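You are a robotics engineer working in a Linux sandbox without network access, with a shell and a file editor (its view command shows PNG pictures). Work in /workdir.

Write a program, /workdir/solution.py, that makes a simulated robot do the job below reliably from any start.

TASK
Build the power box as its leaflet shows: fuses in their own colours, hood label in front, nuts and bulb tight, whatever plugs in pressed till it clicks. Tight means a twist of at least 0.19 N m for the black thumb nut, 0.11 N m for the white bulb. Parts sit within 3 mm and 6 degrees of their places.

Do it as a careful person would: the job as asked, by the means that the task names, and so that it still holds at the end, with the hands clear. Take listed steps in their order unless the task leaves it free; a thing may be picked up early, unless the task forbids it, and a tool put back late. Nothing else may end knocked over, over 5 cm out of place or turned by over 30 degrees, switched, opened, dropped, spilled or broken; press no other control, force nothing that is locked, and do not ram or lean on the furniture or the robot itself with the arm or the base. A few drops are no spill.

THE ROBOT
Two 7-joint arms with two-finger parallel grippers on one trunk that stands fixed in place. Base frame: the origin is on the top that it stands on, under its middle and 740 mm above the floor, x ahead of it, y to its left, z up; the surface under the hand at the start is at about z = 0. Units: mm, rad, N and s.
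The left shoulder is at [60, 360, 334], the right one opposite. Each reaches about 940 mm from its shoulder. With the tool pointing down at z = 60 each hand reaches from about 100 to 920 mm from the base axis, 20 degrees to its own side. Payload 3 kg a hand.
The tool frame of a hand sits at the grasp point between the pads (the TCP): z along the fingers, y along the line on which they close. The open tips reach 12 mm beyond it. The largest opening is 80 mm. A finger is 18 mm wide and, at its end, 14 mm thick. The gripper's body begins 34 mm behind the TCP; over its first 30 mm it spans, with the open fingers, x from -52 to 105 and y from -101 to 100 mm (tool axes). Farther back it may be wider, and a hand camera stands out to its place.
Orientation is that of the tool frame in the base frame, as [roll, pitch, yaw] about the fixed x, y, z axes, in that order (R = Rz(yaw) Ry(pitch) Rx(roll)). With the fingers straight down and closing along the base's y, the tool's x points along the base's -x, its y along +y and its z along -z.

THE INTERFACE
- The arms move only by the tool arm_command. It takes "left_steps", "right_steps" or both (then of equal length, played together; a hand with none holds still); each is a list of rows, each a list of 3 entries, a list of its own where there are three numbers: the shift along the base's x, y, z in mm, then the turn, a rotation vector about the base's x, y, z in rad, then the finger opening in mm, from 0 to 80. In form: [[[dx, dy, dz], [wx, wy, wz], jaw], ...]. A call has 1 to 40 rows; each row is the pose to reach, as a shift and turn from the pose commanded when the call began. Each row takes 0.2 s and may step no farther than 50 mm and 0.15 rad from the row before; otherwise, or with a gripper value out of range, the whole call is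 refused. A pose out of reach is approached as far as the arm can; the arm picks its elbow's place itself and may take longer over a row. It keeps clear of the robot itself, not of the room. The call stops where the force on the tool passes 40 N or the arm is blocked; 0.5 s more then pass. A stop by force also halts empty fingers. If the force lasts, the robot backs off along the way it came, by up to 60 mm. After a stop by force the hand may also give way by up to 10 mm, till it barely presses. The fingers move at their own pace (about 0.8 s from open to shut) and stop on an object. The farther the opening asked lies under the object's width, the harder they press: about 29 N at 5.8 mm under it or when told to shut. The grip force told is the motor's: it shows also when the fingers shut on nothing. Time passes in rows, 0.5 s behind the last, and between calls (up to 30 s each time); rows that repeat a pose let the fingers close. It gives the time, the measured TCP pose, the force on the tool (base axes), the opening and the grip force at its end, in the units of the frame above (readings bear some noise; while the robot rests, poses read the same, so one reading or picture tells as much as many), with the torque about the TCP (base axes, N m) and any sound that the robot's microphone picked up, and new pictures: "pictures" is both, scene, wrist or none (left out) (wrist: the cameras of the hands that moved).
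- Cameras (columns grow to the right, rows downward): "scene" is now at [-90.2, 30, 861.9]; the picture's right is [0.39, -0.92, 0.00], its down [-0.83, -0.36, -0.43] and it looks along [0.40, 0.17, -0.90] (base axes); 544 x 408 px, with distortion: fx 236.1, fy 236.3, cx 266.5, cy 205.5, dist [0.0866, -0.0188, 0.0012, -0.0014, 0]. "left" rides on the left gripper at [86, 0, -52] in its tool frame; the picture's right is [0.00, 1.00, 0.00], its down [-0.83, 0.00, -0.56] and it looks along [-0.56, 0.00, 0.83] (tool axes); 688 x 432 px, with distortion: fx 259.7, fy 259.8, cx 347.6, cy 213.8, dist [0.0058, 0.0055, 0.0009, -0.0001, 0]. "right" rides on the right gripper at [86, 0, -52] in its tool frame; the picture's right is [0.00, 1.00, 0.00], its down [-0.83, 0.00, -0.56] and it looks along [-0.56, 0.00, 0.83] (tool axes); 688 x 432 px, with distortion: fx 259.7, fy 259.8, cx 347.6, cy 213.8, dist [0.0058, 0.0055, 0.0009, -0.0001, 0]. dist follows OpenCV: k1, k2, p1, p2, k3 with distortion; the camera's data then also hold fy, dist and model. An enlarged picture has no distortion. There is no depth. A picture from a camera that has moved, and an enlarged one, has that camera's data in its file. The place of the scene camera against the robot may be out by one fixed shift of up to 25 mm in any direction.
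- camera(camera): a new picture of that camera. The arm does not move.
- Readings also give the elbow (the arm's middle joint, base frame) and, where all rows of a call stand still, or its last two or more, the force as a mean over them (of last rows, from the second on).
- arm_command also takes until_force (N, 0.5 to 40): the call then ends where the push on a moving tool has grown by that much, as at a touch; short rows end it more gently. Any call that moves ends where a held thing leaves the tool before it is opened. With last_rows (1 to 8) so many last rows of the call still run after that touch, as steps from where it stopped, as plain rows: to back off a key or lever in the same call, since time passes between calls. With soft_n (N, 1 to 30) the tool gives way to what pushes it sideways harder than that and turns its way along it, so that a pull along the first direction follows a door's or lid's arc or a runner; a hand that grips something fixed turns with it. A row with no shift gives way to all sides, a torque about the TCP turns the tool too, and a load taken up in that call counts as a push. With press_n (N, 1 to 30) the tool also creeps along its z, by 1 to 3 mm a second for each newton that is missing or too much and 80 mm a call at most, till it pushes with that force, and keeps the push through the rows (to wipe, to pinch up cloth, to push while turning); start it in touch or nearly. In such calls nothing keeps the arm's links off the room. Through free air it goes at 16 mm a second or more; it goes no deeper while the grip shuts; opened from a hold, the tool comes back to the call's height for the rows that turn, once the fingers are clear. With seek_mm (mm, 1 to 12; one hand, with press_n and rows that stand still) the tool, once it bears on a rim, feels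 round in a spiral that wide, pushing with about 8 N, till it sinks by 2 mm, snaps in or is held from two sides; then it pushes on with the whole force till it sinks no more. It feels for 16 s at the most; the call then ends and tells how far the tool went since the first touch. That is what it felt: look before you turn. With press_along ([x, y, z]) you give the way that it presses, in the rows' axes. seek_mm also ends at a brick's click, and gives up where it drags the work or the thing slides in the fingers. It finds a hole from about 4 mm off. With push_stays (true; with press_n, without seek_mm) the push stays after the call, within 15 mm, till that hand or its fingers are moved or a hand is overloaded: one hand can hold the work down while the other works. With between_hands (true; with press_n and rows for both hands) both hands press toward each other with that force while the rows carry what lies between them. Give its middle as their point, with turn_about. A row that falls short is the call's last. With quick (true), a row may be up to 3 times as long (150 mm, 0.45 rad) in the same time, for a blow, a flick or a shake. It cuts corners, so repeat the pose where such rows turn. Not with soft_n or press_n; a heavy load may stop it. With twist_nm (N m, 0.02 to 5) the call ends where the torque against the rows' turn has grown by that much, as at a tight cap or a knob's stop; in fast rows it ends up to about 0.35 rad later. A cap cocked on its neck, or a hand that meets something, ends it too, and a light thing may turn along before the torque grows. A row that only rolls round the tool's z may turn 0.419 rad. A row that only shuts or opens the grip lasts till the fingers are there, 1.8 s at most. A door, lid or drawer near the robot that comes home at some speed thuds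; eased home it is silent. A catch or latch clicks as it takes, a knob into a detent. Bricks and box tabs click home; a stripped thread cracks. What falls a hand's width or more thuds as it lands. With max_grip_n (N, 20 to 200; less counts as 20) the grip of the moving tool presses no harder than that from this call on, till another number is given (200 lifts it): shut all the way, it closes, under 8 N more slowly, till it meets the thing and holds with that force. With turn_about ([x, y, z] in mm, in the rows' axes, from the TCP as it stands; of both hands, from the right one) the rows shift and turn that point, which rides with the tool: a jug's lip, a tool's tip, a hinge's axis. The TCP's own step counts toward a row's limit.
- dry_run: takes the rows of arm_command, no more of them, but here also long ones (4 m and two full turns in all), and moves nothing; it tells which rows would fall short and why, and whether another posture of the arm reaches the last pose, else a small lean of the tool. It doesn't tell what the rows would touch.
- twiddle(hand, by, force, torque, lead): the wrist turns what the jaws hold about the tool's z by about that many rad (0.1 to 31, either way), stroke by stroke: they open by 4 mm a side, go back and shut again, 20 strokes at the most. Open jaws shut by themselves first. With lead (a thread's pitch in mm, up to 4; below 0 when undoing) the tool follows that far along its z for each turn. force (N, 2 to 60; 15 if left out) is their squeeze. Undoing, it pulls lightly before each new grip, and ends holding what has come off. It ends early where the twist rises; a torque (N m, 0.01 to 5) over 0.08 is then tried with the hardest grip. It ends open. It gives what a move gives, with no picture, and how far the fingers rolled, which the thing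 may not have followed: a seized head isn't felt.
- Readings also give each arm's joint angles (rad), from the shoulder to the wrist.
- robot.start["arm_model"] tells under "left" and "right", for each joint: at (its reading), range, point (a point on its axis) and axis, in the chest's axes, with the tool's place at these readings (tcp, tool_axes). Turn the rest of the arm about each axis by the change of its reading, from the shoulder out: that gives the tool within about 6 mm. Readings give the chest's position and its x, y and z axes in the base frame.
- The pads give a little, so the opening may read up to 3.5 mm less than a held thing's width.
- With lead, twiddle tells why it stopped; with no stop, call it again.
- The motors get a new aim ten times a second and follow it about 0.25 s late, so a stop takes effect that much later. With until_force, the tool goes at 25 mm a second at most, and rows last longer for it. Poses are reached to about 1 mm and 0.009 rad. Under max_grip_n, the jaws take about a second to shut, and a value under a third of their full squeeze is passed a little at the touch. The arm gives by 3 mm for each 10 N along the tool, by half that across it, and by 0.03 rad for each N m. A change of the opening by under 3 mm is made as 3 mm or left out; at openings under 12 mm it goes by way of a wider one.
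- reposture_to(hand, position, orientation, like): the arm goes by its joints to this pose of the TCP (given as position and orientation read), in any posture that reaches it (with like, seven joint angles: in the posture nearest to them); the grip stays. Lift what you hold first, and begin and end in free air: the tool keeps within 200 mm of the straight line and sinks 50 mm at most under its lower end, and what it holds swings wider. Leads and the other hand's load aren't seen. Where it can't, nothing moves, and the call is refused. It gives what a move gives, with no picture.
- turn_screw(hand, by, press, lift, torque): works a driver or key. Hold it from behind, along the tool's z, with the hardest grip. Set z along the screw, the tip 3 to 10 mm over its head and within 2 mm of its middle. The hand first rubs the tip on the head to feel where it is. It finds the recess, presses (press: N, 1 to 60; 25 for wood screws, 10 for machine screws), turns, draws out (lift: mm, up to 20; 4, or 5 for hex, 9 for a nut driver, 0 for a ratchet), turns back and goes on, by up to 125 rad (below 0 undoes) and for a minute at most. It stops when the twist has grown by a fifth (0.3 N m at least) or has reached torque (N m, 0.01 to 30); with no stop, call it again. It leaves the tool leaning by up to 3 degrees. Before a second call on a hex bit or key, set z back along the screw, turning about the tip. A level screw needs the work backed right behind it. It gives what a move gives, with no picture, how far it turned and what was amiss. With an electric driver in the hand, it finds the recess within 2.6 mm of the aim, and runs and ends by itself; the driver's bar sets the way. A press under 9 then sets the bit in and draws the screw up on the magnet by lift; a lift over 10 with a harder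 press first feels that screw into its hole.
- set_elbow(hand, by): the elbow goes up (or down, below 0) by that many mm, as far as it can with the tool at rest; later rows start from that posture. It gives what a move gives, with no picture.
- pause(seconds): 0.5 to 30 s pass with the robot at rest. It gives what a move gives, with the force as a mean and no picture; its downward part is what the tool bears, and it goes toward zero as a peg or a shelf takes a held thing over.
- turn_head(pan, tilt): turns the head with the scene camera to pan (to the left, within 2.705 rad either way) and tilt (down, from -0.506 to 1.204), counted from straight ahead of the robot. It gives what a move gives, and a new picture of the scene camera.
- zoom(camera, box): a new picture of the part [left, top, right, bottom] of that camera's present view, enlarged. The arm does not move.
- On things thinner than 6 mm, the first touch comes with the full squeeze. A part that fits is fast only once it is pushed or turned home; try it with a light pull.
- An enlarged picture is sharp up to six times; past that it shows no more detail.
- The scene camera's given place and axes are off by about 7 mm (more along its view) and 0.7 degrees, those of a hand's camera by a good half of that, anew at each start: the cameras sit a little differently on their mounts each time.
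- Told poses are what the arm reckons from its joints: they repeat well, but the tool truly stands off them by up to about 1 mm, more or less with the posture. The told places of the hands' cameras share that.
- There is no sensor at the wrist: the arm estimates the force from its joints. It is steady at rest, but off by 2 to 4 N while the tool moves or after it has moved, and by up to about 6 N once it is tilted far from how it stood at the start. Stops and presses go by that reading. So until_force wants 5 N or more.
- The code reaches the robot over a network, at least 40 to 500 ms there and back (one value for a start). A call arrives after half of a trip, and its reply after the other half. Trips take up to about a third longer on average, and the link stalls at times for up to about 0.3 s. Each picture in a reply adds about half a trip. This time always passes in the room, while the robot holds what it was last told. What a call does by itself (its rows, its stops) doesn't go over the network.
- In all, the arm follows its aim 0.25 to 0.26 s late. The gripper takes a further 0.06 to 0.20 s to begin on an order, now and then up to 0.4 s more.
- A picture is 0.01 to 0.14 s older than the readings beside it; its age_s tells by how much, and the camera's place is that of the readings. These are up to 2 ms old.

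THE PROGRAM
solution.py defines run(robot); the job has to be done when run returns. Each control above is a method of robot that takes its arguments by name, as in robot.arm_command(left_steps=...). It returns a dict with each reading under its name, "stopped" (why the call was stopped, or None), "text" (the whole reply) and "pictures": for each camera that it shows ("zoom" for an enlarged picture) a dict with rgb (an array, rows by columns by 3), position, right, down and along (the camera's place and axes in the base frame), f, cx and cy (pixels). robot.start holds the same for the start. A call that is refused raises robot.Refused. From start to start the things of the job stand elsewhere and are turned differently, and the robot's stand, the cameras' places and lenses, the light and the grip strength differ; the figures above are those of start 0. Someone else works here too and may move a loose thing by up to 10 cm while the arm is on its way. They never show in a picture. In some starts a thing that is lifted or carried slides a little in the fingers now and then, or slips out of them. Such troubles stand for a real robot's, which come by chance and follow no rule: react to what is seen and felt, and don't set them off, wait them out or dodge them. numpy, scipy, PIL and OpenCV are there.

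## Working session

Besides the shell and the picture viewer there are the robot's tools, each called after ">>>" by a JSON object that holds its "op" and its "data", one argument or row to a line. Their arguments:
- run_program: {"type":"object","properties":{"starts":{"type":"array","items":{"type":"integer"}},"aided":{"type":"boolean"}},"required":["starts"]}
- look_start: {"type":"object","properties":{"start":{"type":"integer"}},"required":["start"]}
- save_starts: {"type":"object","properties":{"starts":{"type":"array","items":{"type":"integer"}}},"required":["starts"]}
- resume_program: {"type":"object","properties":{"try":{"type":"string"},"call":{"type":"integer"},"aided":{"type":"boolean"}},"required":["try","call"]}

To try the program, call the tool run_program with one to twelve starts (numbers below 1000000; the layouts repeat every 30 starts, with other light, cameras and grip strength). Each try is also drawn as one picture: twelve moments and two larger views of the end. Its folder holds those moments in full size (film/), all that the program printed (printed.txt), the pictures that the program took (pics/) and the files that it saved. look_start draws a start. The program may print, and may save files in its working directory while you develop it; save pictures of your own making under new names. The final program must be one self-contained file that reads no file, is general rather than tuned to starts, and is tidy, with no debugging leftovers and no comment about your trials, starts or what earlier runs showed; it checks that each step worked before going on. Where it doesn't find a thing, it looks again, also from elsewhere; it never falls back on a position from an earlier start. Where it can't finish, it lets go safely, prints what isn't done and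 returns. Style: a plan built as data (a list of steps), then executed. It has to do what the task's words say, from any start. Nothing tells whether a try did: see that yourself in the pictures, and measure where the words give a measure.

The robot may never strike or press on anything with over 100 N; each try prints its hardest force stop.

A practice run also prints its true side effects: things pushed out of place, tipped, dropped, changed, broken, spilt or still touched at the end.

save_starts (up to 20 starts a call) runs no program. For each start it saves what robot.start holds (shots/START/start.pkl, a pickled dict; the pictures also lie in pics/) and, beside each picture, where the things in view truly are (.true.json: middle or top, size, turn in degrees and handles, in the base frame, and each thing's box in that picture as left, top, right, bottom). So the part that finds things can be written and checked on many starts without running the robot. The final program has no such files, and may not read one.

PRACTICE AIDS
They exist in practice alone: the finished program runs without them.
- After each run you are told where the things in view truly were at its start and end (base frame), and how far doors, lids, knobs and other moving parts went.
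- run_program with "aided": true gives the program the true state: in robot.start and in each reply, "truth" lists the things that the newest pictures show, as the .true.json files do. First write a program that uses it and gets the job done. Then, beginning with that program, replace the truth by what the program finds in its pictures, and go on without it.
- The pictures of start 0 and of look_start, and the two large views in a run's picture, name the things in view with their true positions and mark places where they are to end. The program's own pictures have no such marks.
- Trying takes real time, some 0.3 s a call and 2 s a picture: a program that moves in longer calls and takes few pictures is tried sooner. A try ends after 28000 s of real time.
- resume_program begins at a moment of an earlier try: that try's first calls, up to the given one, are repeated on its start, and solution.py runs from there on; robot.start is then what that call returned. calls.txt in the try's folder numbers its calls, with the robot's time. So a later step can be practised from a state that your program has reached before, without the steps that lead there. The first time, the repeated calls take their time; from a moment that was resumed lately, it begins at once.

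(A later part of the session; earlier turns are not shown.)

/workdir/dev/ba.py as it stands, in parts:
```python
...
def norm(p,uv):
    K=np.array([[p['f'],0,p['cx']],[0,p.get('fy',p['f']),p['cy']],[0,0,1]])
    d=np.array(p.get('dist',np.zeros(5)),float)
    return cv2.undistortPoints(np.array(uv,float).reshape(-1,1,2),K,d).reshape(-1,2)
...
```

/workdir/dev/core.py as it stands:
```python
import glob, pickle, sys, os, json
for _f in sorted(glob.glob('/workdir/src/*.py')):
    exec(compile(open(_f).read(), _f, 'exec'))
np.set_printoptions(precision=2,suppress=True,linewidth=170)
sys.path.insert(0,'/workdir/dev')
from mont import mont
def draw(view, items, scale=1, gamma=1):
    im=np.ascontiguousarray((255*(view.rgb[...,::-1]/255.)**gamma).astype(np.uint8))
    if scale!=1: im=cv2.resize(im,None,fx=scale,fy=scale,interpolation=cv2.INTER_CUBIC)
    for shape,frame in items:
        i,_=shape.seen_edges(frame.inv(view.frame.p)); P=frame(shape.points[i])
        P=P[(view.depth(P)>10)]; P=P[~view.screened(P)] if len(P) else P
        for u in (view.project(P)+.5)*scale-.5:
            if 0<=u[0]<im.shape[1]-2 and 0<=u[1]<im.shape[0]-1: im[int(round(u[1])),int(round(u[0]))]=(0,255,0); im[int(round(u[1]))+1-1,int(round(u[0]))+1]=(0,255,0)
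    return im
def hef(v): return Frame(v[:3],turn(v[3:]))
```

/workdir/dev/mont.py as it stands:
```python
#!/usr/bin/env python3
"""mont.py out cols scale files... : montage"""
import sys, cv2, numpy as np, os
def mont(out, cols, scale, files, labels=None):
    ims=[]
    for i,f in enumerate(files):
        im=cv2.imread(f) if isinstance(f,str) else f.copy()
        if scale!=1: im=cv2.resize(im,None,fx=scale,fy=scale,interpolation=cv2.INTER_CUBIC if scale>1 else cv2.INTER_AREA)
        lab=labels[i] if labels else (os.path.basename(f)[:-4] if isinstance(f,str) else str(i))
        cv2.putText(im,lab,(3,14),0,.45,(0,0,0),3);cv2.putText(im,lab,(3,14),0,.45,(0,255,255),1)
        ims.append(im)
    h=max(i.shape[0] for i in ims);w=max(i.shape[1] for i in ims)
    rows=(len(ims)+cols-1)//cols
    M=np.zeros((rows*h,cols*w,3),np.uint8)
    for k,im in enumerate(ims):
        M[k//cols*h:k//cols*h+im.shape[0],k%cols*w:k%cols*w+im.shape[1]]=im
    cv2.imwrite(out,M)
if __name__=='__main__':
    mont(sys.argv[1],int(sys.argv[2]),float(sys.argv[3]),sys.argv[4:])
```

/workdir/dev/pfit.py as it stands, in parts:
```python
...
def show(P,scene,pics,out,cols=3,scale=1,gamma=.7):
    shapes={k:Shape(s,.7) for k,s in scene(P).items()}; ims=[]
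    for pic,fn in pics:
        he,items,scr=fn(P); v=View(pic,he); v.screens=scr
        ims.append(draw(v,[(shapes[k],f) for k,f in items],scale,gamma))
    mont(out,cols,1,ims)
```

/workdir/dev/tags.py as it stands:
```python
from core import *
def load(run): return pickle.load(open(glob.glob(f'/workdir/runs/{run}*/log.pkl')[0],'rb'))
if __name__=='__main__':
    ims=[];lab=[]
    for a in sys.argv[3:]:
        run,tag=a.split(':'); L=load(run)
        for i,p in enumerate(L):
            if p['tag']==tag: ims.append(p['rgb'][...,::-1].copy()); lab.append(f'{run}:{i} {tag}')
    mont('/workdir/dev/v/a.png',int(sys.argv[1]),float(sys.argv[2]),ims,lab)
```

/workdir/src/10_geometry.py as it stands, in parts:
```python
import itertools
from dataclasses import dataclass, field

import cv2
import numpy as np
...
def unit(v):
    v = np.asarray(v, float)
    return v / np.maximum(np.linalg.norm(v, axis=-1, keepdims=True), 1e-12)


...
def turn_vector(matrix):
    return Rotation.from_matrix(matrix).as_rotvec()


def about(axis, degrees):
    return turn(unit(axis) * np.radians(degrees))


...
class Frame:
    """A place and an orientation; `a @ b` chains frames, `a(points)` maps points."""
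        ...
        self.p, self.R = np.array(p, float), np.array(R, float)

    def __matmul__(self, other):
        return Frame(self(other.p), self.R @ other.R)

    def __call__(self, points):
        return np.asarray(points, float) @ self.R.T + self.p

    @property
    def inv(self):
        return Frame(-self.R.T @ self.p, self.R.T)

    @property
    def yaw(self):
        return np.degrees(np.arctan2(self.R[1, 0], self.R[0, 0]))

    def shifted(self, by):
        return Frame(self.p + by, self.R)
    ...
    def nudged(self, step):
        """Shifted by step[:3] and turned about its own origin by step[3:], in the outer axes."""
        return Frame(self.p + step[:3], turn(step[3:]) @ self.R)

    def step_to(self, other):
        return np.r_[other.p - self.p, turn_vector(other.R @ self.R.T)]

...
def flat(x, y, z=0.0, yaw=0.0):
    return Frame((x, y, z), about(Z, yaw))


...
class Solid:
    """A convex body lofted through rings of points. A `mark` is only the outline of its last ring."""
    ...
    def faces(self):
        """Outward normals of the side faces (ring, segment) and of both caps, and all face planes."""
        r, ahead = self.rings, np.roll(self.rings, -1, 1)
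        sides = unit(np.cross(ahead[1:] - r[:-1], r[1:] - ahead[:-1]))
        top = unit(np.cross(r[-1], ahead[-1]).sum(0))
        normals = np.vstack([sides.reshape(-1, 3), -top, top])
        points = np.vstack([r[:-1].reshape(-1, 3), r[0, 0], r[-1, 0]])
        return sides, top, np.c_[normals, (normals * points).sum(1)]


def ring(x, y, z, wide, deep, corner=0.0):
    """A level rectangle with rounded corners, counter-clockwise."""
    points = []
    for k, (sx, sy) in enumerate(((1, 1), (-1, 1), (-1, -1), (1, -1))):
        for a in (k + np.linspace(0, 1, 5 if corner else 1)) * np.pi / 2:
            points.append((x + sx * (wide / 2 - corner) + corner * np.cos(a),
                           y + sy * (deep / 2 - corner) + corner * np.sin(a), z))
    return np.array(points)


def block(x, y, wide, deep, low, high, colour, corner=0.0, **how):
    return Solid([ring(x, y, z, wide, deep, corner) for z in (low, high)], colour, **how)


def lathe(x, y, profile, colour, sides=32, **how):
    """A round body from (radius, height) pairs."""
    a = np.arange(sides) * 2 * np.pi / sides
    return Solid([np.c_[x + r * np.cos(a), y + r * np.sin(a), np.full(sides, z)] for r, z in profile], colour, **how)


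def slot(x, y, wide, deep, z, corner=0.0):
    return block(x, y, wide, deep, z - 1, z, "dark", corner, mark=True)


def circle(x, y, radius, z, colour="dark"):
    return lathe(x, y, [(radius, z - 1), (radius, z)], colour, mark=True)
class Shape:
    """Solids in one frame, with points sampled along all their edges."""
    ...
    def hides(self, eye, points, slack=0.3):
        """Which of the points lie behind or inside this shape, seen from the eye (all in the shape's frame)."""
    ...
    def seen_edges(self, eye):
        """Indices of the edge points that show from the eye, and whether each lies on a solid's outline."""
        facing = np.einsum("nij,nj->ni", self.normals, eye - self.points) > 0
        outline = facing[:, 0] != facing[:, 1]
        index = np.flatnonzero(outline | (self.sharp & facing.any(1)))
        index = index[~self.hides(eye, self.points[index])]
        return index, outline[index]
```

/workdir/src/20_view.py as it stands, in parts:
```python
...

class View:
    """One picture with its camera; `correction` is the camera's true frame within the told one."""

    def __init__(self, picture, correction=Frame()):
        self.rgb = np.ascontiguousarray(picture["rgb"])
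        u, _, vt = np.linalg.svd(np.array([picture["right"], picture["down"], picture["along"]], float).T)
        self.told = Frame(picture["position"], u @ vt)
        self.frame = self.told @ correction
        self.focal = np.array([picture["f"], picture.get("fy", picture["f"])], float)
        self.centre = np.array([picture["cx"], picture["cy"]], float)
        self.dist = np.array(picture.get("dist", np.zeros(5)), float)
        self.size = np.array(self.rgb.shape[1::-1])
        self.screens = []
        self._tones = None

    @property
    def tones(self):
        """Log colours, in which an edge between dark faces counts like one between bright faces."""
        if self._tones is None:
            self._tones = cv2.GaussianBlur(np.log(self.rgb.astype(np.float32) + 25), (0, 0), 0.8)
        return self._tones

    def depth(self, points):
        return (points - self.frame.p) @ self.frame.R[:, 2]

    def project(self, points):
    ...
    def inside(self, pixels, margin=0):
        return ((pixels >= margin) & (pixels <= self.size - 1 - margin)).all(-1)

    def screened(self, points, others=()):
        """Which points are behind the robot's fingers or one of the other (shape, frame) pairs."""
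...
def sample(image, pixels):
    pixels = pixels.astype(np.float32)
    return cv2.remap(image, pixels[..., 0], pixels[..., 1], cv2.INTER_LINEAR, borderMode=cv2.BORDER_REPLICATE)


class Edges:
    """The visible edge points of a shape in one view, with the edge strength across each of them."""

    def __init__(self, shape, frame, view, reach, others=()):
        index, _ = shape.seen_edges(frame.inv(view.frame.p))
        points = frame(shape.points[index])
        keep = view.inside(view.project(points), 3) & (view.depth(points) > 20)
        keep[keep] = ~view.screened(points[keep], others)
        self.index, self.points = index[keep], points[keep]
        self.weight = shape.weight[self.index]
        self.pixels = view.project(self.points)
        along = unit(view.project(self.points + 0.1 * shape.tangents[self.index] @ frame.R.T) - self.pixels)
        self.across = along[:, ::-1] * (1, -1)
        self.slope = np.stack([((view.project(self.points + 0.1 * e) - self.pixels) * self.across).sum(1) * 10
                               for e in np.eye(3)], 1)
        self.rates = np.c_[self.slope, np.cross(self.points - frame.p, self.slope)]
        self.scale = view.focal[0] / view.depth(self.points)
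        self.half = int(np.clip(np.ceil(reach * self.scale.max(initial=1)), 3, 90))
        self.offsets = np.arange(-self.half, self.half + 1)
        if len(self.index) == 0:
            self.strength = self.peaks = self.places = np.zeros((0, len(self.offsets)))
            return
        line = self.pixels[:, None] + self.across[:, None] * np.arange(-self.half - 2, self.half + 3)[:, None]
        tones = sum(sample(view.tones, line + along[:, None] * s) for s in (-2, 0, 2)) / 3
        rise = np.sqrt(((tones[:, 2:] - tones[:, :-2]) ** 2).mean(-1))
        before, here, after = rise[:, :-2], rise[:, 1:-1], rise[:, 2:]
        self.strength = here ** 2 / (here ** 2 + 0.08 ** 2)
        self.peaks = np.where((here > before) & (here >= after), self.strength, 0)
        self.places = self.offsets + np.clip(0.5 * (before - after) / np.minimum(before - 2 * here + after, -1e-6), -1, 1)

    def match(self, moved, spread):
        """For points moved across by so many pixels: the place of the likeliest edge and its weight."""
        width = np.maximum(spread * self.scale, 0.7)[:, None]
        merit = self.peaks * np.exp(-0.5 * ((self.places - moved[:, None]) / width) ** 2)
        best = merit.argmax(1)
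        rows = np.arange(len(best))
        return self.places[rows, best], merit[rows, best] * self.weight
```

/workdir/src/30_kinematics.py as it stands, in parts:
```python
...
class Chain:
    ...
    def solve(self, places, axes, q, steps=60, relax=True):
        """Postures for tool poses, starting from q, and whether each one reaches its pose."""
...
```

View /workdir/dev/v/a.png

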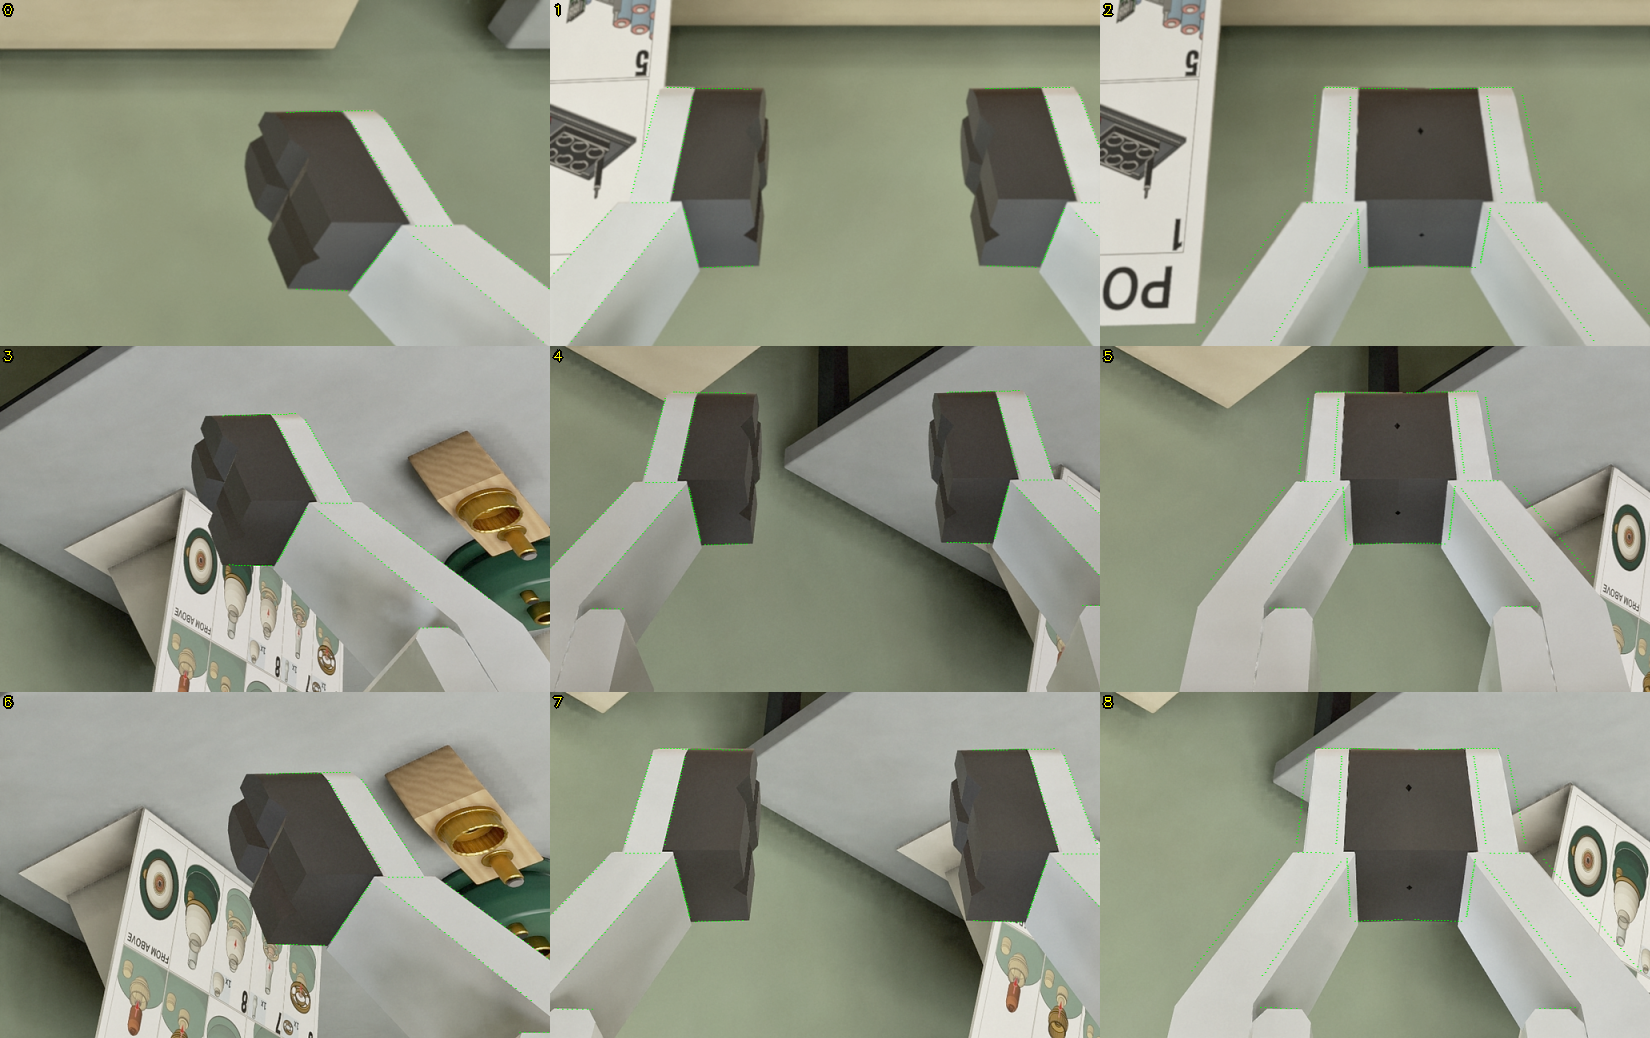

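```bash
cd /workdir
cat dev/m_parts.py | head -50; cd dev; rm -f v/a.png; python - <<'EOF'
from tags import *
ims=[];lab=[]
for run,tag,ks in (('006_start2','blue fuse',(0,1)),('006_start2','relay',(1,)),('006_start2','board',(0,1)),('006_start2','plug',(1,)),('006_start2','bulb',(1,)),('006_start2','cell',(1,)),('006_start1','plate',(0,)),('006_start1','hood',(0,)),('009_start21','nut',(1,)),('009_start21','rack',(1,)),('009_start21','fuse',(1,)),('009_start21','bulb',(1,)),('006_start4','blue fuse',(1,)),('009_start21','ch',(1,))):
    L=[p for p in load(run) if p['tag']==tag]
    for k in ks: ims.append(L[k]['rgb'][...,::-1].copy()); lab.append(tag)
mont('v/a.png',4,.6,ims,lab)
EOF
```

```text
from pfit import *
from tags import load
from m_he import truth
HE=json.load(open('/workdir/dev/he.json'))
def job(run,h,tag,P,fixed,scene,sched=(5,3,2,1.2,.7,.4,.25,.15,.1),pick=None,pose=None):
    L=[p for p in load(run) if p['tag']==tag and p['hand']==h]; he=hep(HE[run+h])
    keep=[]
    for p in L:
        if all(np.linalg.norm(p['position']-q['position'])>5 or abs(p['cx']-q['cx'])>20 for q in keep): keep.append(p)
    pics=[(p,lambda P:(he,[('c',(pose or (lambda P:posep(P,'o')))(P))],[])) for p in keep]
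    sc=lambda P:{'c':scene(type('p',(),P))}
    print(run,tag,len(keep))
    P=pfit(P,[k for k in P if k[0]=='o' and len(k)==2 and k not in fixed],sc,pics,sched=sched[:3],verbose=False)
    P=pfit(P,[k for k in P if k not in fixed],sc,pics,sched=sched[2:],sig={k:2 for k in P})
    S=Shape(sc(P)['c'],.5)
    OUT.extend(draw(View(p,he),[(S,f(P)[1][0][1])],1,.7) for p,f in pics[:2])
    return P
OUT=[]
def rb(w,d,lo,hi,r,c): return Solid([ring(0,0,lo,w-2*r*.7,d-2*r*.7,r*.3),ring(0,0,lo+r*.7,w,d,r),ring(0,0,hi-r*.7,w,d,r),ring(0,0,hi,w-2*r*.7,d-2*r*.7,r*.3)],c)
fuse=lambda p:[block(0,0,p.w,p.d,p.bl,p.h,'red',1)]+[block(j*p.bx,0,p.bw,p.bt,0,p.bl,'steel') for j in(-1,1)]+[slot(j*p.mx,0,p.mw,p.md,p.h) for j in(-1,1)]
relay=lambda p:[block(0,0,p.w,p.w,p.bl,p.h,'y',1)]+[block(j*p.bx,i*p.by,p.bw,p.bt,0,p.bl,'steel') for j in(-1,1) for i in(-1,1)]
plug=lambda p:[lathe(0,0,[(p.r0,0),(p.r1,p.z0),(p.r1,p.z1)],'r'),lathe(0,0,[(p.r2,p.z1),(p.r2,p.z2)],'r'),lathe(0,0,[(p.r3,p.z2),(p.r3,p.z3)],'r'),lathe(0,0,[(p.r5,p.z3),(p.r4,p.z3+2),(p.r4,p.z4),(p.r5,p.h)],'r')]
plate=lambda p:[block(0,0,p.l,p.w,0,p.t,'o',p.r),block(0,0,p.gl,p.gw,p.t,p.gh,'k',1)]+[circle(j*p.hx,0,p.hr,p.t) for j in(-1,1)]+[slot(0,j*p.sy,p.sl,p.sw,p.t) for j in(-1,1)]
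hood=lambda p:[block(0,0,p.l,p.w,0,p.h,'o'),block(0,0,p.gl,p.gw,p.g0,p.g1,'k',1),lathe(p.lx,0,[(p.lr,p.h),(p.lr,p.lh)],'w'),circle(p.lx,0,p.li,p.lh),lathe(p.mx,0,[(p.mr,p.h),(p.mr,p.mh)],'w'),circle(p.mx,0,p.mi,p.mh)]+[block(j*p.px,0,p.pl,p.gw,p.h,p.g0,'k') for j in(-1,1)]
board=lambda p:[block(0,0,p.t,p.w,0,p.h,'g'),block(0,0,p.st,p.sw,p.s0,p.s1,'s')]
nut=lambda p:[lathe(0,0,[(p.r,0),(p.r,p.h)],'k'),circle(0,0,p.hr,p.h)]
cell=lambda p:[lathe(0,0,[(p.r,0),(p.r,p.h-.7),(p.r-.7,p.h)],'k'),circle(0,0,p.rr,p.h),lathe(0,0,[(p.br,p.h),(p.br,p.bh)],'s')]
rack=lambda p:[block(0,0,p.l,p.w,0,p.h,'w',4),slot(p.x1,0,p.sl,p.sw,p.h),slot(p.x3,0,p.ql,p.qw,p.h),circle(p.x5,0,p.hr,p.h)]
if __name__=='__main__':
    F=dict(w=29,d=9,bl=12,h=34,bx=8.5,bw=8,bt=1.5,mx=8.5,mw=4,md=2)
    job('006_start2','right','lying',dict(**six('o',500,198,4.5,90,0,-18),**F),('oa','ob','h','mx','mw','md'),fuse,pose=lambda P:posep(P,'o')@Frame((0,0,-17),np.eye(3)) if 0 else Frame([P['ox'],P['oy'],P['oz']],about(Z,P['oc'])@about(X,-90))@Frame((0,0,-17)))
    job('006_start2','right','blue fuse',dict(**six('o',445,20,8,0,0,-90),**F),('oa','ob','h','bx','bw','bt'),fuse)
    R=dict(w=28,bl=12,h=39,bx=8,by=8,bw=6.3,bt=1.5)
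    job('006_start2','right','relay',dict(**six('o',375,-4,0,0,0,-19),**R),('oa','ob','oz'),relay)
    G=dict(r0=3,r1=4.7,z0=2,z1=14,r2=12,z2=20,r3=7,z3=27,r4=13,z4=40,r5=11,h=42)
    job('006_start1','right','plug',dict(**six('o',449,-595,12,0,90,-7),**G),('oa','h'),plug,pose=lambda P:Frame([P['ox'],P['oy'],P['oz']],about(Z,P['oc']+PA)@about(Y,P['ob']))@Frame((0,0,-21))) if (PA:=float(sys.argv[1]))<999 else 0
    job('006_start1','left','plate',dict(**six('o',434,-21,0,0,0,-95),l=168,w=80,t=3,r=9,gl=56,gw=14,gh=18,hx=72,hr=3.6,sy=26,sl=108,sw=14),('oa','ob','oz'),plate)
    job('006_start1','left','hood',dict(**six('o',307,267,0,0,0,-129),l=284,w=140,h=106,gl=68,gw=12,g0=125,g1=135,lx=-90,lr=14,lh=124,li=9,mx=90,mr=13,mh=120,mi=7.5,px=29,pl=10),('oa','ob','oz'),hood)
    job('006_start2','right','board',dict(**six('o',445,-89,5,0,3,-90),t=1.8,w=48,h=58,st=10,sw=36,s0=36,s1=57),('oa','h'),board)
    job('006_start2','right','cell',dict(**six('o',365,100,0,0,0,0),r=16,h=66,rr=13.5,br=7,bh=68),('oa','ob','oz','oc'),cell)
    job('006_start2','right','lying',dict(**six('o',495,160,0,0,0,0),r=12.3,h=15,hr=3.3),('oa','ob','oz','oc'),nut)
    job('006_start2','right','rack',dict(**six('o',445,-30,0,0,0,-90),l=280,w=56,h=20,x1=-110,sl=26,sw=3,x3=0,ql=24,qw=18,x5=110,hr=5.5),('oa','ob','oz'),rack)
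    mont('/workdir/dev/v/a.png',4,.65,OUT)
```

View /workdir/dev/v/a.png

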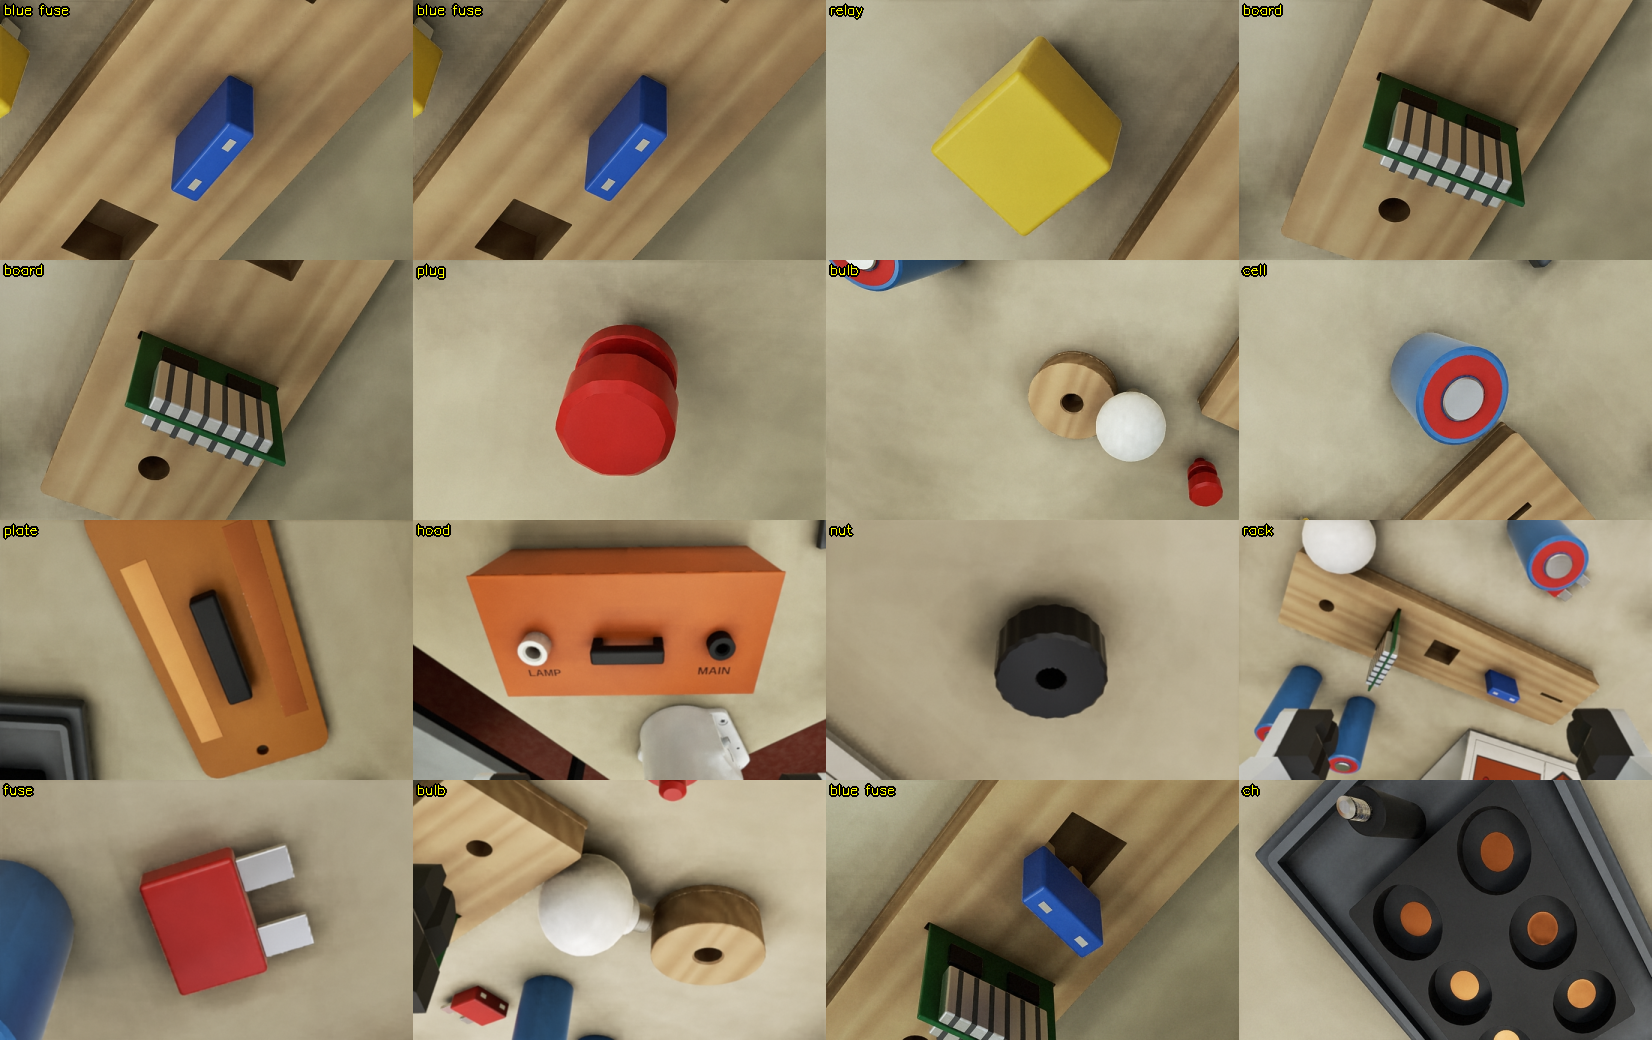

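```bash
cd /workdir && python - <<'EOF'
s=open('src/10_geometry.py').read()
s=s.replace('''        return sides, top, np.c_[normals, (normals * points).sum(1)]
''','''        return sides, top, np.c_[normals, (normals * points).sum(1)]

    def surface(self, spacing):
        """Points spread evenly over the faces, with their outward normals."""
        r = np.concatenate([np.broadcast_to(self.rings[0].mean(0), self.rings[:1].shape), self.rings,
                            np.broadcast_to(self.rings[-1].mean(0), self.rings[:1].shape)])[-2 * self.mark:]
        ahead = np.roll(r, -1, 1)
        a, b, c = (np.concatenate(pair).reshape(-1, 3) for pair in
                   ((r[:-1], r[:-1]), (ahead[:-1], ahead[1:]), (ahead[1:], r[1:])))
        normals = np.cross(b - a, c - a)
        area = np.cumsum(np.linalg.norm(normals, axis=1)) / 2
        k = np.arange(round(area[-1] / spacing ** 2)) + 0.5
        face = np.minimum(np.searchsorted(area, k * spacing ** 2), len(area) - 1)
        u, v = np.sqrt(k * 0.7548777 % 1)[:, None], (k * 0.5698403 % 1)[:, None]
        return a[face] * (1 - u) + b[face] * u * (1 - v) + c[face] * u * v, unit(normals[face])
''')
s=s.replace('''def slot(x, y, wide, deep, z, corner=0.0):
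    return block(x, y, wide, deep, z - 1, z, "dark", corner, mark=True)


def circle(x, y, radius, z, colour="dark"):''','''def slot(x, y, wide, deep, z, colour=None, corner=0.0):
    return block(x, y, wide, deep, z - 1, z, colour, corner, mark=True)


def circle(x, y, radius, z, colour=None):''')
s+='''

    def skin(self, spacing):
        """Points on all faces and sharp edges, close enough together to feel for obstacles with."""
        cloud = np.vstack([self.corners, *(s.surface(spacing / 2)[0] for s in self.solids if not s.mark)])
        return cloud[np.unique(np.floor(cloud / spacing), axis=0, return_index=True)[1]]


class Lines:
    """Straight edges that always show."""

    def __init__(self, starts, ends, spacing=0.6):
        counts = (np.linalg.norm(ends - starts, axis=1) / spacing).astype(int)
        self.points = np.vstack([a + np.linspace(0.08, 0.92, n)[:, None] * (b - a) for a, b, n in zip(starts, ends, counts)])
        self.tangents = np.repeat(unit(ends - starts), counts, 0)
        self.weight, self.corners = np.ones(len(self.points)), np.vstack([starts, ends])

    def seen_edges(self, eye):
        return np.arange(len(self.points))
'''
s=s.replace('''        """Indices of the edge points that show from the eye, and whether each lies on a solid's outline."""''','''        """Indices of the edge points that show from the eye."""''')
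s=s.replace('''        index = index[~self.hides(eye, self.points[index])]
        return index, outline[index]
''','''        return index[~self.hides(eye, self.points[index])]
''').replace("\n\n\n    def skin","\n\n    def skin")
open('src/10_geometry.py','w').write(s)
s=open('dev/core.py').read().replace("i,_=shape.seen_edges","i=shape.seen_edges"); open('dev/core.py','w').write(s)

s=open('src/20_view.py').read()
s=s[:s.index('class Edges:')]
s=s.replace("        self._tones = None\n","",1).replace('''    @property
    def tones(self):''','''    @cached_property
    def tones(self):''').replace('''        if self._tones is None:
            self._tones = cv2.GaussianBlur(np.log(self.rgb.astype(np.float32) + 25), (0, 0), 0.8)
        return self._tones
''','''        return cv2.GaussianBlur(np.log(self.rgb.astype(np.float32) + 25), (0, 0), 0.8)

    @cached_property
    def grain(self):
        """The direction of the edge at each pixel as (cos, sin) of twice its normal's angle; zero off edges."""
        gx, gy = (cv2.Sobel(self.tones, cv2.CV_32F, *order, ksize=1) for order in ((1, 0), (0, 1)))
        power = (gx * gx + gy * gy).mean(-1)
        pooled = np.maximum(cv2.dilate(power, np.ones((5, 5))), 0) + FAINT_EDGE ** 2
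        return np.dstack([(gx * gx - gy * gy).mean(-1), 2 * (gx * gy).mean(-1)]) / pooled[..., None]
''').replace('''class View:''','''FAINT_EDGE = 0.08


class View:''')
s+='''class Edges:
    """The edge points of a shape that show in one view, and how their pixels follow a step of the shape."""

    def __init__(self, shape, frame, view, others=()):
        index = shape.seen_edges(frame.inv(view.frame.p))
        points = frame(shape.points[index])
        keep = view.inside(view.project(points), 3) & (view.depth(points) > 20)
        keep[keep] = ~view.screened(points[keep], others)
        index, self.points, self.view = index[keep], points[keep], view
        self.arms, self.weight = self.points - frame.p, shape.weight[index]
        self.pixels = view.project(self.points)
        self.along = unit(view.project(self.points + 0.1 * shape.tangents[index] @ frame.R.T) - self.pixels)
        self.across = self.along[:, ::-1] * (1, -1)
        slope = np.stack([((view.project(self.points + 0.1 * e) - self.pixels) * self.across).sum(1) * 10
                          for e in np.eye(3)], 1)
        self.rates = np.c_[slope, np.cross(self.arms, slope)]
        self.scale = view.focal[0] / view.depth(self.points)

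    def scores(self, steps, blur):
        """How well the edges run along the picture's after each of these steps, give or take `blur` mm."""
        some = slice(None, None, len(self.points) // 150 + 1)
        grain = cv2.GaussianBlur(self.view.grain, (0, 0), max(1.0, blur * self.scale.mean()))
        moved = self.points[some] + steps[:, None, :3] + np.cross(steps[:, None, 3:], self.arms[some])
        nx, ny = self.across[some].T
        agreement = (sample(grain, self.view.project(moved)) * np.c_[nx * nx - ny * ny, 2 * nx * ny]).sum(-1)
        return agreement @ self.weight[some] * some.step * max(1.0, blur * self.scale.mean())

    def probe(self, reach):
        """Reads the picture across each edge point, `reach` mm to either side."""
        half = int(np.clip(np.ceil(reach * self.scale.max()), 3, 60))
        line = self.pixels[:, None] + self.across[:, None] * np.arange(-half - 2, half + 3)[:, None]
        tones = sum(sample(self.view.tones, line + self.along[:, None] * s) for s in (-2, 0, 2)) / 3
        rise = np.sqrt(((tones[:, 2:] - tones[:, :-2]) ** 2).mean(-1))
        before, here, after = rise[:, :-2], rise[:, 1:-1], rise[:, 2:]
        self.peaks = np.where((here > before) & (here >= after), here ** 2 / (here ** 2 + FAINT_EDGE ** 2), 0)
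        self.places = np.arange(-half, half + 1) + np.clip(
            0.5 * (before - after) / np.minimum(before - 2 * here + after, -1e-6), -1, 1)

    def match(self, step, spread):
        """After this step: the offset in pixels of the likeliest edge for each point, and its weight."""
        width = np.maximum(spread * self.scale, 0.7)[:, None]
        merit = self.peaks * np.exp(-0.5 * ((self.places - (self.rates @ step)[:, None]) / width) ** 2)
        best = np.arange(len(merit)), merit.argmax(1)
        return self.places[best], merit[best] * self.weight


def doubt(shift, degrees, R=np.eye(3)):
    """Covariance of a pose from its spreads along and about the axes R."""
    sigma = np.r_[np.broadcast_to(shift, 3), np.radians(np.broadcast_to(degrees, 3))]
    root = np.kron(np.eye(2), R) * sigma
    return root @ root.T


@dataclass
class Fit:
    """A fitted pose with its covariance, the share of its edges that were found, and how many show."""
    frame: Frame
    cov: np.ndarray
    support: float = 0.0
    shown: float = 0.0


def fit_edges(pairs, guess, cov, others=()):
    """The pose near `guess` at which the edges of the (shape, view) pairs lie on those in the pictures."""
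    def edges_at(frame):
        return [e for e in (Edges(shape, frame, view, others) for shape, view in pairs) if len(e.points) > 3]

    frame, prior, root = guess, np.linalg.inv(cov), np.linalg.cholesky(cov)
    edges = edges_at(frame)
    if not edges:
        return Fit(guess, cov)
    spread = np.sqrt(np.mean(np.concatenate([((e.rates @ root) ** 2).sum(1) / e.scale ** 2 for e in edges])))
    draws, share = np.random.default_rng(0).normal(size=(1500, 6)), 1.0
    while spread * share > 0.8 and edges:
        steps = np.vstack([np.zeros(6), draws @ root.T * share * 1.2])
        total = steps + guess.step_to(frame)
        merit = sum(e.scores(steps, 0.3 * spread * share) for e in edges) / sum(e.weight.sum() for e in edges)
        frame = frame.nudged(steps[np.argmax(merit - 0.004 * (total @ prior * total).sum(1))])
        edges, share = edges_at(frame), share / 2
    for spread in (0.9, 0.5, 0.25, 0.15):
        edges = edges_at(frame)
        if not edges:
            return Fit(guess, cov)
        rates = np.vstack([e.rates for e in edges])
        trust = np.concatenate([0.1 / (0.4 ** 2 + (0.1 * e.scale) ** 2) for e in edges])
        step = np.zeros(6)
        for e in edges:
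            e.probe(3 * spread)
        for _ in range(6):
            offsets, found = np.concatenate([e.match(step, spread) for e in edges], 1)
            information = rates.T @ (rates * (found * trust)[:, None]) + prior
            step = np.linalg.solve(information, rates.T @ (found * trust * offsets) - prior @ guess.step_to(frame))
        support = sum(e.match(step, 0.3)[1].sum() for e in edges)
        frame = frame.nudged(step)
    shown = sum(e.weight.sum() for e in edges)
    return Fit(frame, np.linalg.inv(information), support / shown, shown)
'''
open('src/20_view.py','w').write(s)
s=open('src/10_geometry.py').read().replace("from dataclasses import dataclass, field\n","from dataclasses import dataclass, field\nfrom functools import cached_property\n"); open('src/10_geometry.py','w').write(s)
EOF
cat > src/40_parts.py <<'EOF'


# ---------------------------------------------------------------------------
# The gripper, in its tool frame
# ---------------------------------------------------------------------------

def slab(x, y, z):
    """A level rectangle between two pairs of bounds."""
    return ring(np.mean(x), np.mean(y), z, np.ptp(x), np.ptp(y))


def loft(*rings):
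    return Solid(rings, None, edges=False)


FINGER = Shape([loft(slab((-8.8, 9), (0, 15), -6.4), slab((-8.8, 9), (0, 14.2), 9.5), slab((-7, 7), (0, 13), 11.3)),
                loft(slab((-10.4, 10.4), (15, 24), -21.3), slab((-9, 9), (8, 15.4), -6.4)),
                loft(slab((-11.4, 11.4), (11.5, 26.5), -36), slab((-11.4, 11.4), (11.5, 26), -22))])
PALM = Shape([loft(slab((-32, 32), (-101, 101), -110), slab((-32, 32), (-101, 101), -85),
                   slab((-21, 21), (-101, 101), -60), slab((-14, 14), (-100, 100), -34)),
              loft(slab((-52, -28), (-16, 16), -84), slab((-52, -28), (-16, 16), -46)),
              loft(slab((73, 110), (-16, 16), -87), slab((73, 110), (-16, 16), -47)),
              loft(slab((28, 82), (-12, 12), -100), slab((28, 82), (-12, 12), -70)),
              lathe(0, 0, [(46, -200), (46, -110)], None, 12, edges=False)])
FINGER_SKIN, PALM_SKIN = FINGER.skin(4), PALM.skin(11)
FINGER_EDGES = np.array([
    [(9.0, 9.37, 9.1), (9.11, 9.32, -6.4)], [(8.05, 0.59, 9.77), (8.98, 14.2, 9.36)],
    [(8.98, 14.2, 9.36), (9.14, 14.25, -6.38)], [(9.12, 7.94, -6.42), (-7.87, 7.97, -6.38)],
    [(-7.87, 7.97, -6.38), (-7.94, 0.29, -6.15)], [(9.12, 7.94, -6.42), (10.52, 16.61, -21.57)],
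    [(9.14, 15.41, -6.13), (10.41, 24.06, -21.03)], [(11.39, 11.62, -23.57), (10.88, 15.91, -23.32)]])


def finger_frames(opening):
    return [flat(0, opening / 2), flat(0, -opening / 2, yaw=180)]


def finger_lines(opening):
    one = FINGER_EDGES + Y * opening / 2
    return Lines(*np.concatenate([one, one * (1, -1, 1)]).transpose(1, 0, 2))


# ---------------------------------------------------------------------------
# The parts; each frame sits under the middle of the part as it stands when built in
# ---------------------------------------------------------------------------

ROUND = 24


@dataclass(frozen=True)
class Grip:
    """The pads close across `width`, along the bearing `across` of the part.

    `height` is where they hold it from straight above, `slanted` where they may hold it at a slant, and
    `depths` how far back from those places they may stay."""
    across: float
    width: float
    height: float
    slanted: tuple = ()
    depths: tuple = (0, 4, 8)


@dataclass(eq=False)
class Kind:
    """`symmetry` counts the like poses in a full turn about z; `lying` lists the other ways to rest on a table."""
    name: str
    solids: list
    colour: str
    symmetry: int = 1
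    grips: tuple = ()
    lying: tuple = ()

    @cached_property
    def radius(self):
        return np.linalg.norm(np.ptp(np.vstack([s.rings.reshape(-1, 3) for s in self.solids]), axis=0)) / 2

    @cached_property
    def shape(self):
        return Shape(self.solids, np.clip(self.radius / 40, 0.7, 2.5))

    @cached_property
    def middle(self):
        return (self.shape.corners.min(0) + self.shape.corners.max(0)) / 2

    @cached_property
    def skin(self):
        return self.shape.skin(np.clip(self.radius / 8, 5, 12))

    @cached_property
    def spins(self):
        return [flat(0, 0, yaw=360 * k / self.symmetry) for k in range(self.symmetry)]

    def resting(self, x, y, R, level=0.0):
        """The part turned by R, with its middle over (x, y) and its lowest point on the level."""
        return Frame((*((x, y) - (R @ self.middle)[:2]), level - (self.shape.corners @ R[2]).min()), R)


def both(make):
    return [make(side) for side in (-1, 1)]


def fuse(colour):
    return Kind(f"{colour} fuse", [
        block(0, 0, 29, 9, 12, 34, colour, 1), *both(lambda s: block(8.5 * s, 0, 7.8, 1.5, 0, 12, "steel")),
        *both(lambda s: slot(8.5 * s, 0, 4, 2.4, 34, "steel"))], colour, 2,
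        (Grip(90, 9, 27, (23,)), Grip(0, 29, 27, (17, 22), (0, 4, 8, 11))), (about(X, 90), about(Y, 90)))


WELLS = [(x, y) for x in (-80, -40, 0) for y in (-26, 26)]
STUDS = (-112, 32)
GLOBE = [(22.5 * np.cos(a), 43.5 + 22.5 * np.sin(a)) for a in np.radians(np.arange(-60, 85, 12))]

CHASSIS = Kind("chassis", [
    block(0, 0, 288.2, 143.9, 0, 14, "dark", 3), slot(0, 0, 276.5, 132.5, 22, corner=2), slot(0, 0, 268.2, 124.1, 22),
    *both(lambda s: block(136.2 * s, 0, 4, 131, 14, 22, "dark", edges=False)),
    *both(lambda s: block(0, 64.1 * s, 275, 4, 14, 22, "dark", edges=False)),
    block(-40, 0, 120, 94, 14, 32, "dark", 3), *(circle(x, y, 16.6, 32) for x, y in WELLS),
    *(lathe(x, 0, [(6.9, 14), (6.9, 81.5)], "dark") for x in STUDS),
    *(lathe(x, 0, [(3, 81.5), (3, 99), (2.8, 100.5)], "steel") for x in STUDS),
    block(78, -42, 36, 18, 14, 30, "red", 2), block(78, 42, 36, 18, 14, 30, "blue", 2),
    *(slot(78 + x, y, 8.9, 2.5, 30) for x in (-8.5, 8.5) for y in (-42, 42)),
    block(78, 0, 32.1, 32.1, 14, 30, "white", 2), *(slot(78 + x, y, 7.1, 2.5, 30) for x in (-8, 8) for y in (-8, 8)),
    block(119.1, 0, 11.4, 57, 14, 29.8, "dark"), slot(119.1, 0, 2.5, 48.6, 29.8)], "dark")
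CELL = Kind("cell", [
    lathe(0, 0, [(16, 0), (16, 65.3), (15.3, 66)], "blue"), circle(0, 0, 13.5, 66, "red"),
    lathe(0, 0, [(6.5, 66), (6.5, 68)], "steel")], "blue", ROUND, (Grip(0, 32, 61, (56, 45, 33), (0, 4)),), (about(Y, 90),))
RED_FUSE, BLUE_FUSE = fuse("red"), fuse("blue")
RELAY = Kind("relay", [
    block(0, 0, 28, 28, 12, 38.5, "yellow", 1),
    *(block(x, y, 6.3, 1.5, 0, 12, "steel") for x in (-8, 8) for y in (-8, 8))], "yellow", 2,
    (Grip(90, 28, 32, (27,)), Grip(0, 28, 32, (27,)), Grip(90, 28, 39)), (about(X, 90), about(Y, 90)))
BOARD = Kind("charger board", [
    block(0, 0, 1.8, 47.5, 0, 58, "green"), block(0, 0, 9.6, 35.6, 36.4, 56.8, "steel")], "green", 2,
    (Grip(0, 9.6, 51, (47,)), Grip(90, 47.5, 51, (45, 35), (0, 4, 8, 11)), Grip(0, 9.6, 56)), (about(Y, 84), about(X, 90)))
PLATE = Kind("contact plate", [
    block(0, 0, 168, 80, 0, 6, "brown", 10), block(0, 0, 59, 13, 6, 18, "dark", 1),
    *both(lambda s: circle(72 * s, 0, 3.5, 6)), *both(lambda s: slot(0, 26 * s, 108, 14, 6))], "brown", 2,
    (Grip(90, 13, 19), Grip(0, 59, 19)))
NUT = Kind("thumb nut", [
    lathe(0, 0, [(12.4, 3.5), (12.4, 15)], "dark"), circle(0, 0, 3.1, 15),
    lathe(0, 0, [(7, 0), (7, 3.5)], "dark", edges=False)], "dark", ROUND, (Grip(0, 25, 14, (9,), (0, 4, 8, 11)),),
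    (about(Y, 90), about(Y, 180)))
HOOD = Kind("hood", [
    block(0, 0, 283.4, 139.6, 0, 105, "orange"), block(0, 0, 69.5, 14, 122.5, 135, "dark", 1),
    *both(lambda s: block(30 * s, 0, 9, 12, 105, 122.5, "dark", edges=False)),
    lathe(-92, 0, [(14, 105), (14, 124.5)], "white"), circle(-92, 0, 9, 124.5),
    lathe(92, 0, [(13, 105), (13, 121.5)], "dark"), circle(92, 0, 7.5, 121.5)], "orange", 1,
    (Grip(90, 14, 130), Grip(0, 69.5, 130)))
PLUG = Kind("plug", [
    lathe(0, 0, [(4.75, 0), (4.75, 13)], "red"), lathe(0, 0, [(12, 13), (12, 19)], "red"),
    lathe(0, 0, [(7.3, 19), (7.3, 26.5)], "red"),
    lathe(0, 0, [(11.5, 26.5), (12.8, 28), (12.8, 40.3), (11.3, 42)], "red")], "red", ROUND,
    (Grip(0, 25.5, 36, (33, 29)),), (about(Y, 92), about(Y, 180)))
BULB = Kind("bulb", [
    lathe(0, 0, [(6, 0), (6, 14)], "steel"), lathe(0, 0, [(9, 14), (11, 24)], "white"), lathe(0, 0, GLOBE, "white")],
    "white", ROUND, (Grip(0, 45, 46, (43.5,), (2,)),), (about(Y, 68),))
RACK = Kind("rack", [
    block(0, 0, 280, 70, 0, 20, "wood", 3), slot(10, 0, 24, 20, 20), circle(110, 0, 5.1, 20),
    *(slot(x, 0, 26, 2.7, 20) for x in (-110, -50))], "wood")
STAND = Kind("bulb stand", [lathe(0, 0, [(30, 0), (30, 22)], "wood"), circle(0, 0, 7, 22)], "wood", ROUND)
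EOF
cd dev && cat > t.py <<'EOF'
from tags import *
import time
HE=json.load(open('/workdir/dev/he.json'))
print(len(FINGER_SKIN),len(PALM_SKIN),[(k.name,len(k.shape.points),len(k.skin)) for k in (CHASSIS,CELL,RED_FUSE,HOOD,BULB)])
for k in HE:
    run,h=(k[:-4],'left') if k.endswith('left') else (k[:-5],'right')
    f=[p for p in load(run) if p['tag']=='jaw' and p['hand']==h and 'dist' not in p and p['w']>5]
    t=time.time(); pairs=[]
    for p in f:
        v=View(p); v.frame=Frame(p['tcp'],p['R']).inv@v.told; pairs.append((finger_lines(p['w']),v))
    F=fit_edges(pairs,Frame(),doubt(4.5,.35))
    cor=v.frame.inv@F.frame.inv@v.frame
    ref=np.r_[[HE[k]['h'+a] for a in 'xyz'],[HE[k]['h'+a] for a in 'abc']]
    print(k.ljust(18),'%.2f %d %.1fs'%(F.support,F.shown,time.time()-t),cor.p,cor.p-ref[:3],np.degrees(turn_vector(cor.R))-ref[3:],np.sqrt(np.diag(F.cov))*[1,1,1,57,57,57])
EOF
python t.py
```

```text
247 989 [('chassis', 5666, 797), ('cell', 2592, 361), ('red fuse', 1124, 84), ('hood', 1776, 1115), ('bulb', 3616, 280)]
006_start1right    0.87 603 0.3s [-3.16 -0.99  6.32] [-1.65  0.89 -2.16] [0.6  0.08 0.27] [0.04 0.03 0.03 0.05 0.14 0.08]
006_start1left     0.78 578 0.2s [-4.82 -3.33  6.98] [-0.1  -0.5   0.41] [ 0.07  0.09 -0.04] [0.05 0.03 0.03 0.05 0.16 0.09]
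006_start2right    0.88 663 0.2s [ 1.49  1.21 -1.09] [ 0.35  0.28 -0.28] [-0.07  0.04  0.09] [0.04 0.03 0.03 0.05 0.11 0.08]
006_start4right    0.83 651 0.2s [-2.94  4.59 -0.15] [-0.3   0.38  0.18] [0.14 0.   0.04] [0.04 0.03 0.03 0.06 0.12 0.08]
007_start16right   0.88 592 0.2s [-0.23  2.16  8.35] [-1.    0.15  0.47] [-0.06  0.21 -0.05] [0.04 0.03 0.03 0.05 0.14 0.08]
008_start7left     0.90 630 0.3s [0.16 2.29 4.32] [ 0.22 -0.55  0.24] [0.07 0.02 0.09] [0.04 0.03 0.03 0.05 0.12 0.08]
008_start7right    0.86 587 0.3s [-0.27  3.36  8.69] [-1.82 -2.9   3.92] [ 0.07  0.42 -0.76] [0.04 0.03 0.03 0.05 0.14 0.08]
008_start23left    0.87 680 0.2s [-2.42 -0.95 -7.79] [ 0.14  0.54 -0.95] [0.1  0.03 0.02] [0.04 0.02 0.03 0.05 0.12 0.08]
008_start23right   0.92 603 0.2s [-0.3  -2.97  5.83] [-0.76 -0.62  0.9 ] [-0.08 -0.05 -0.09] [0.04 0.03 0.03 0.05 0.14 0.08]
008_start29left    0.84 615 0.2s [-3.47  3.    7.01] [ 0.47  0.53 -1.01] [-0.04 -0.22  0.23] [0.04 0.03 0.03 0.05 0.13 0.08]
008_start29right   0.88 665 0.2s [ 2.21  1.23 -1.75] [ 0.82  0.05 -0.3 ] [-0.02 -0.12  0.09] [0.04 0.03 0.03 0.05 0.12 0.08]
009_start21left    0.90 632 0.2s [-3.73  0.53  3.63] [-0.71 -0.44 -1.16] [-0.15  0.16 -0.32] [0.04 0.03 0.03 0.05 0.12 0.08]
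009_start21right   0.85 631 0.3s [-0.71 -1.88  2.55] [ 0.32 -0.22  1.39] [-0.1  -0.   -0.11] [0.04 0.03 0.03 0.05 0.13 0.08]
```

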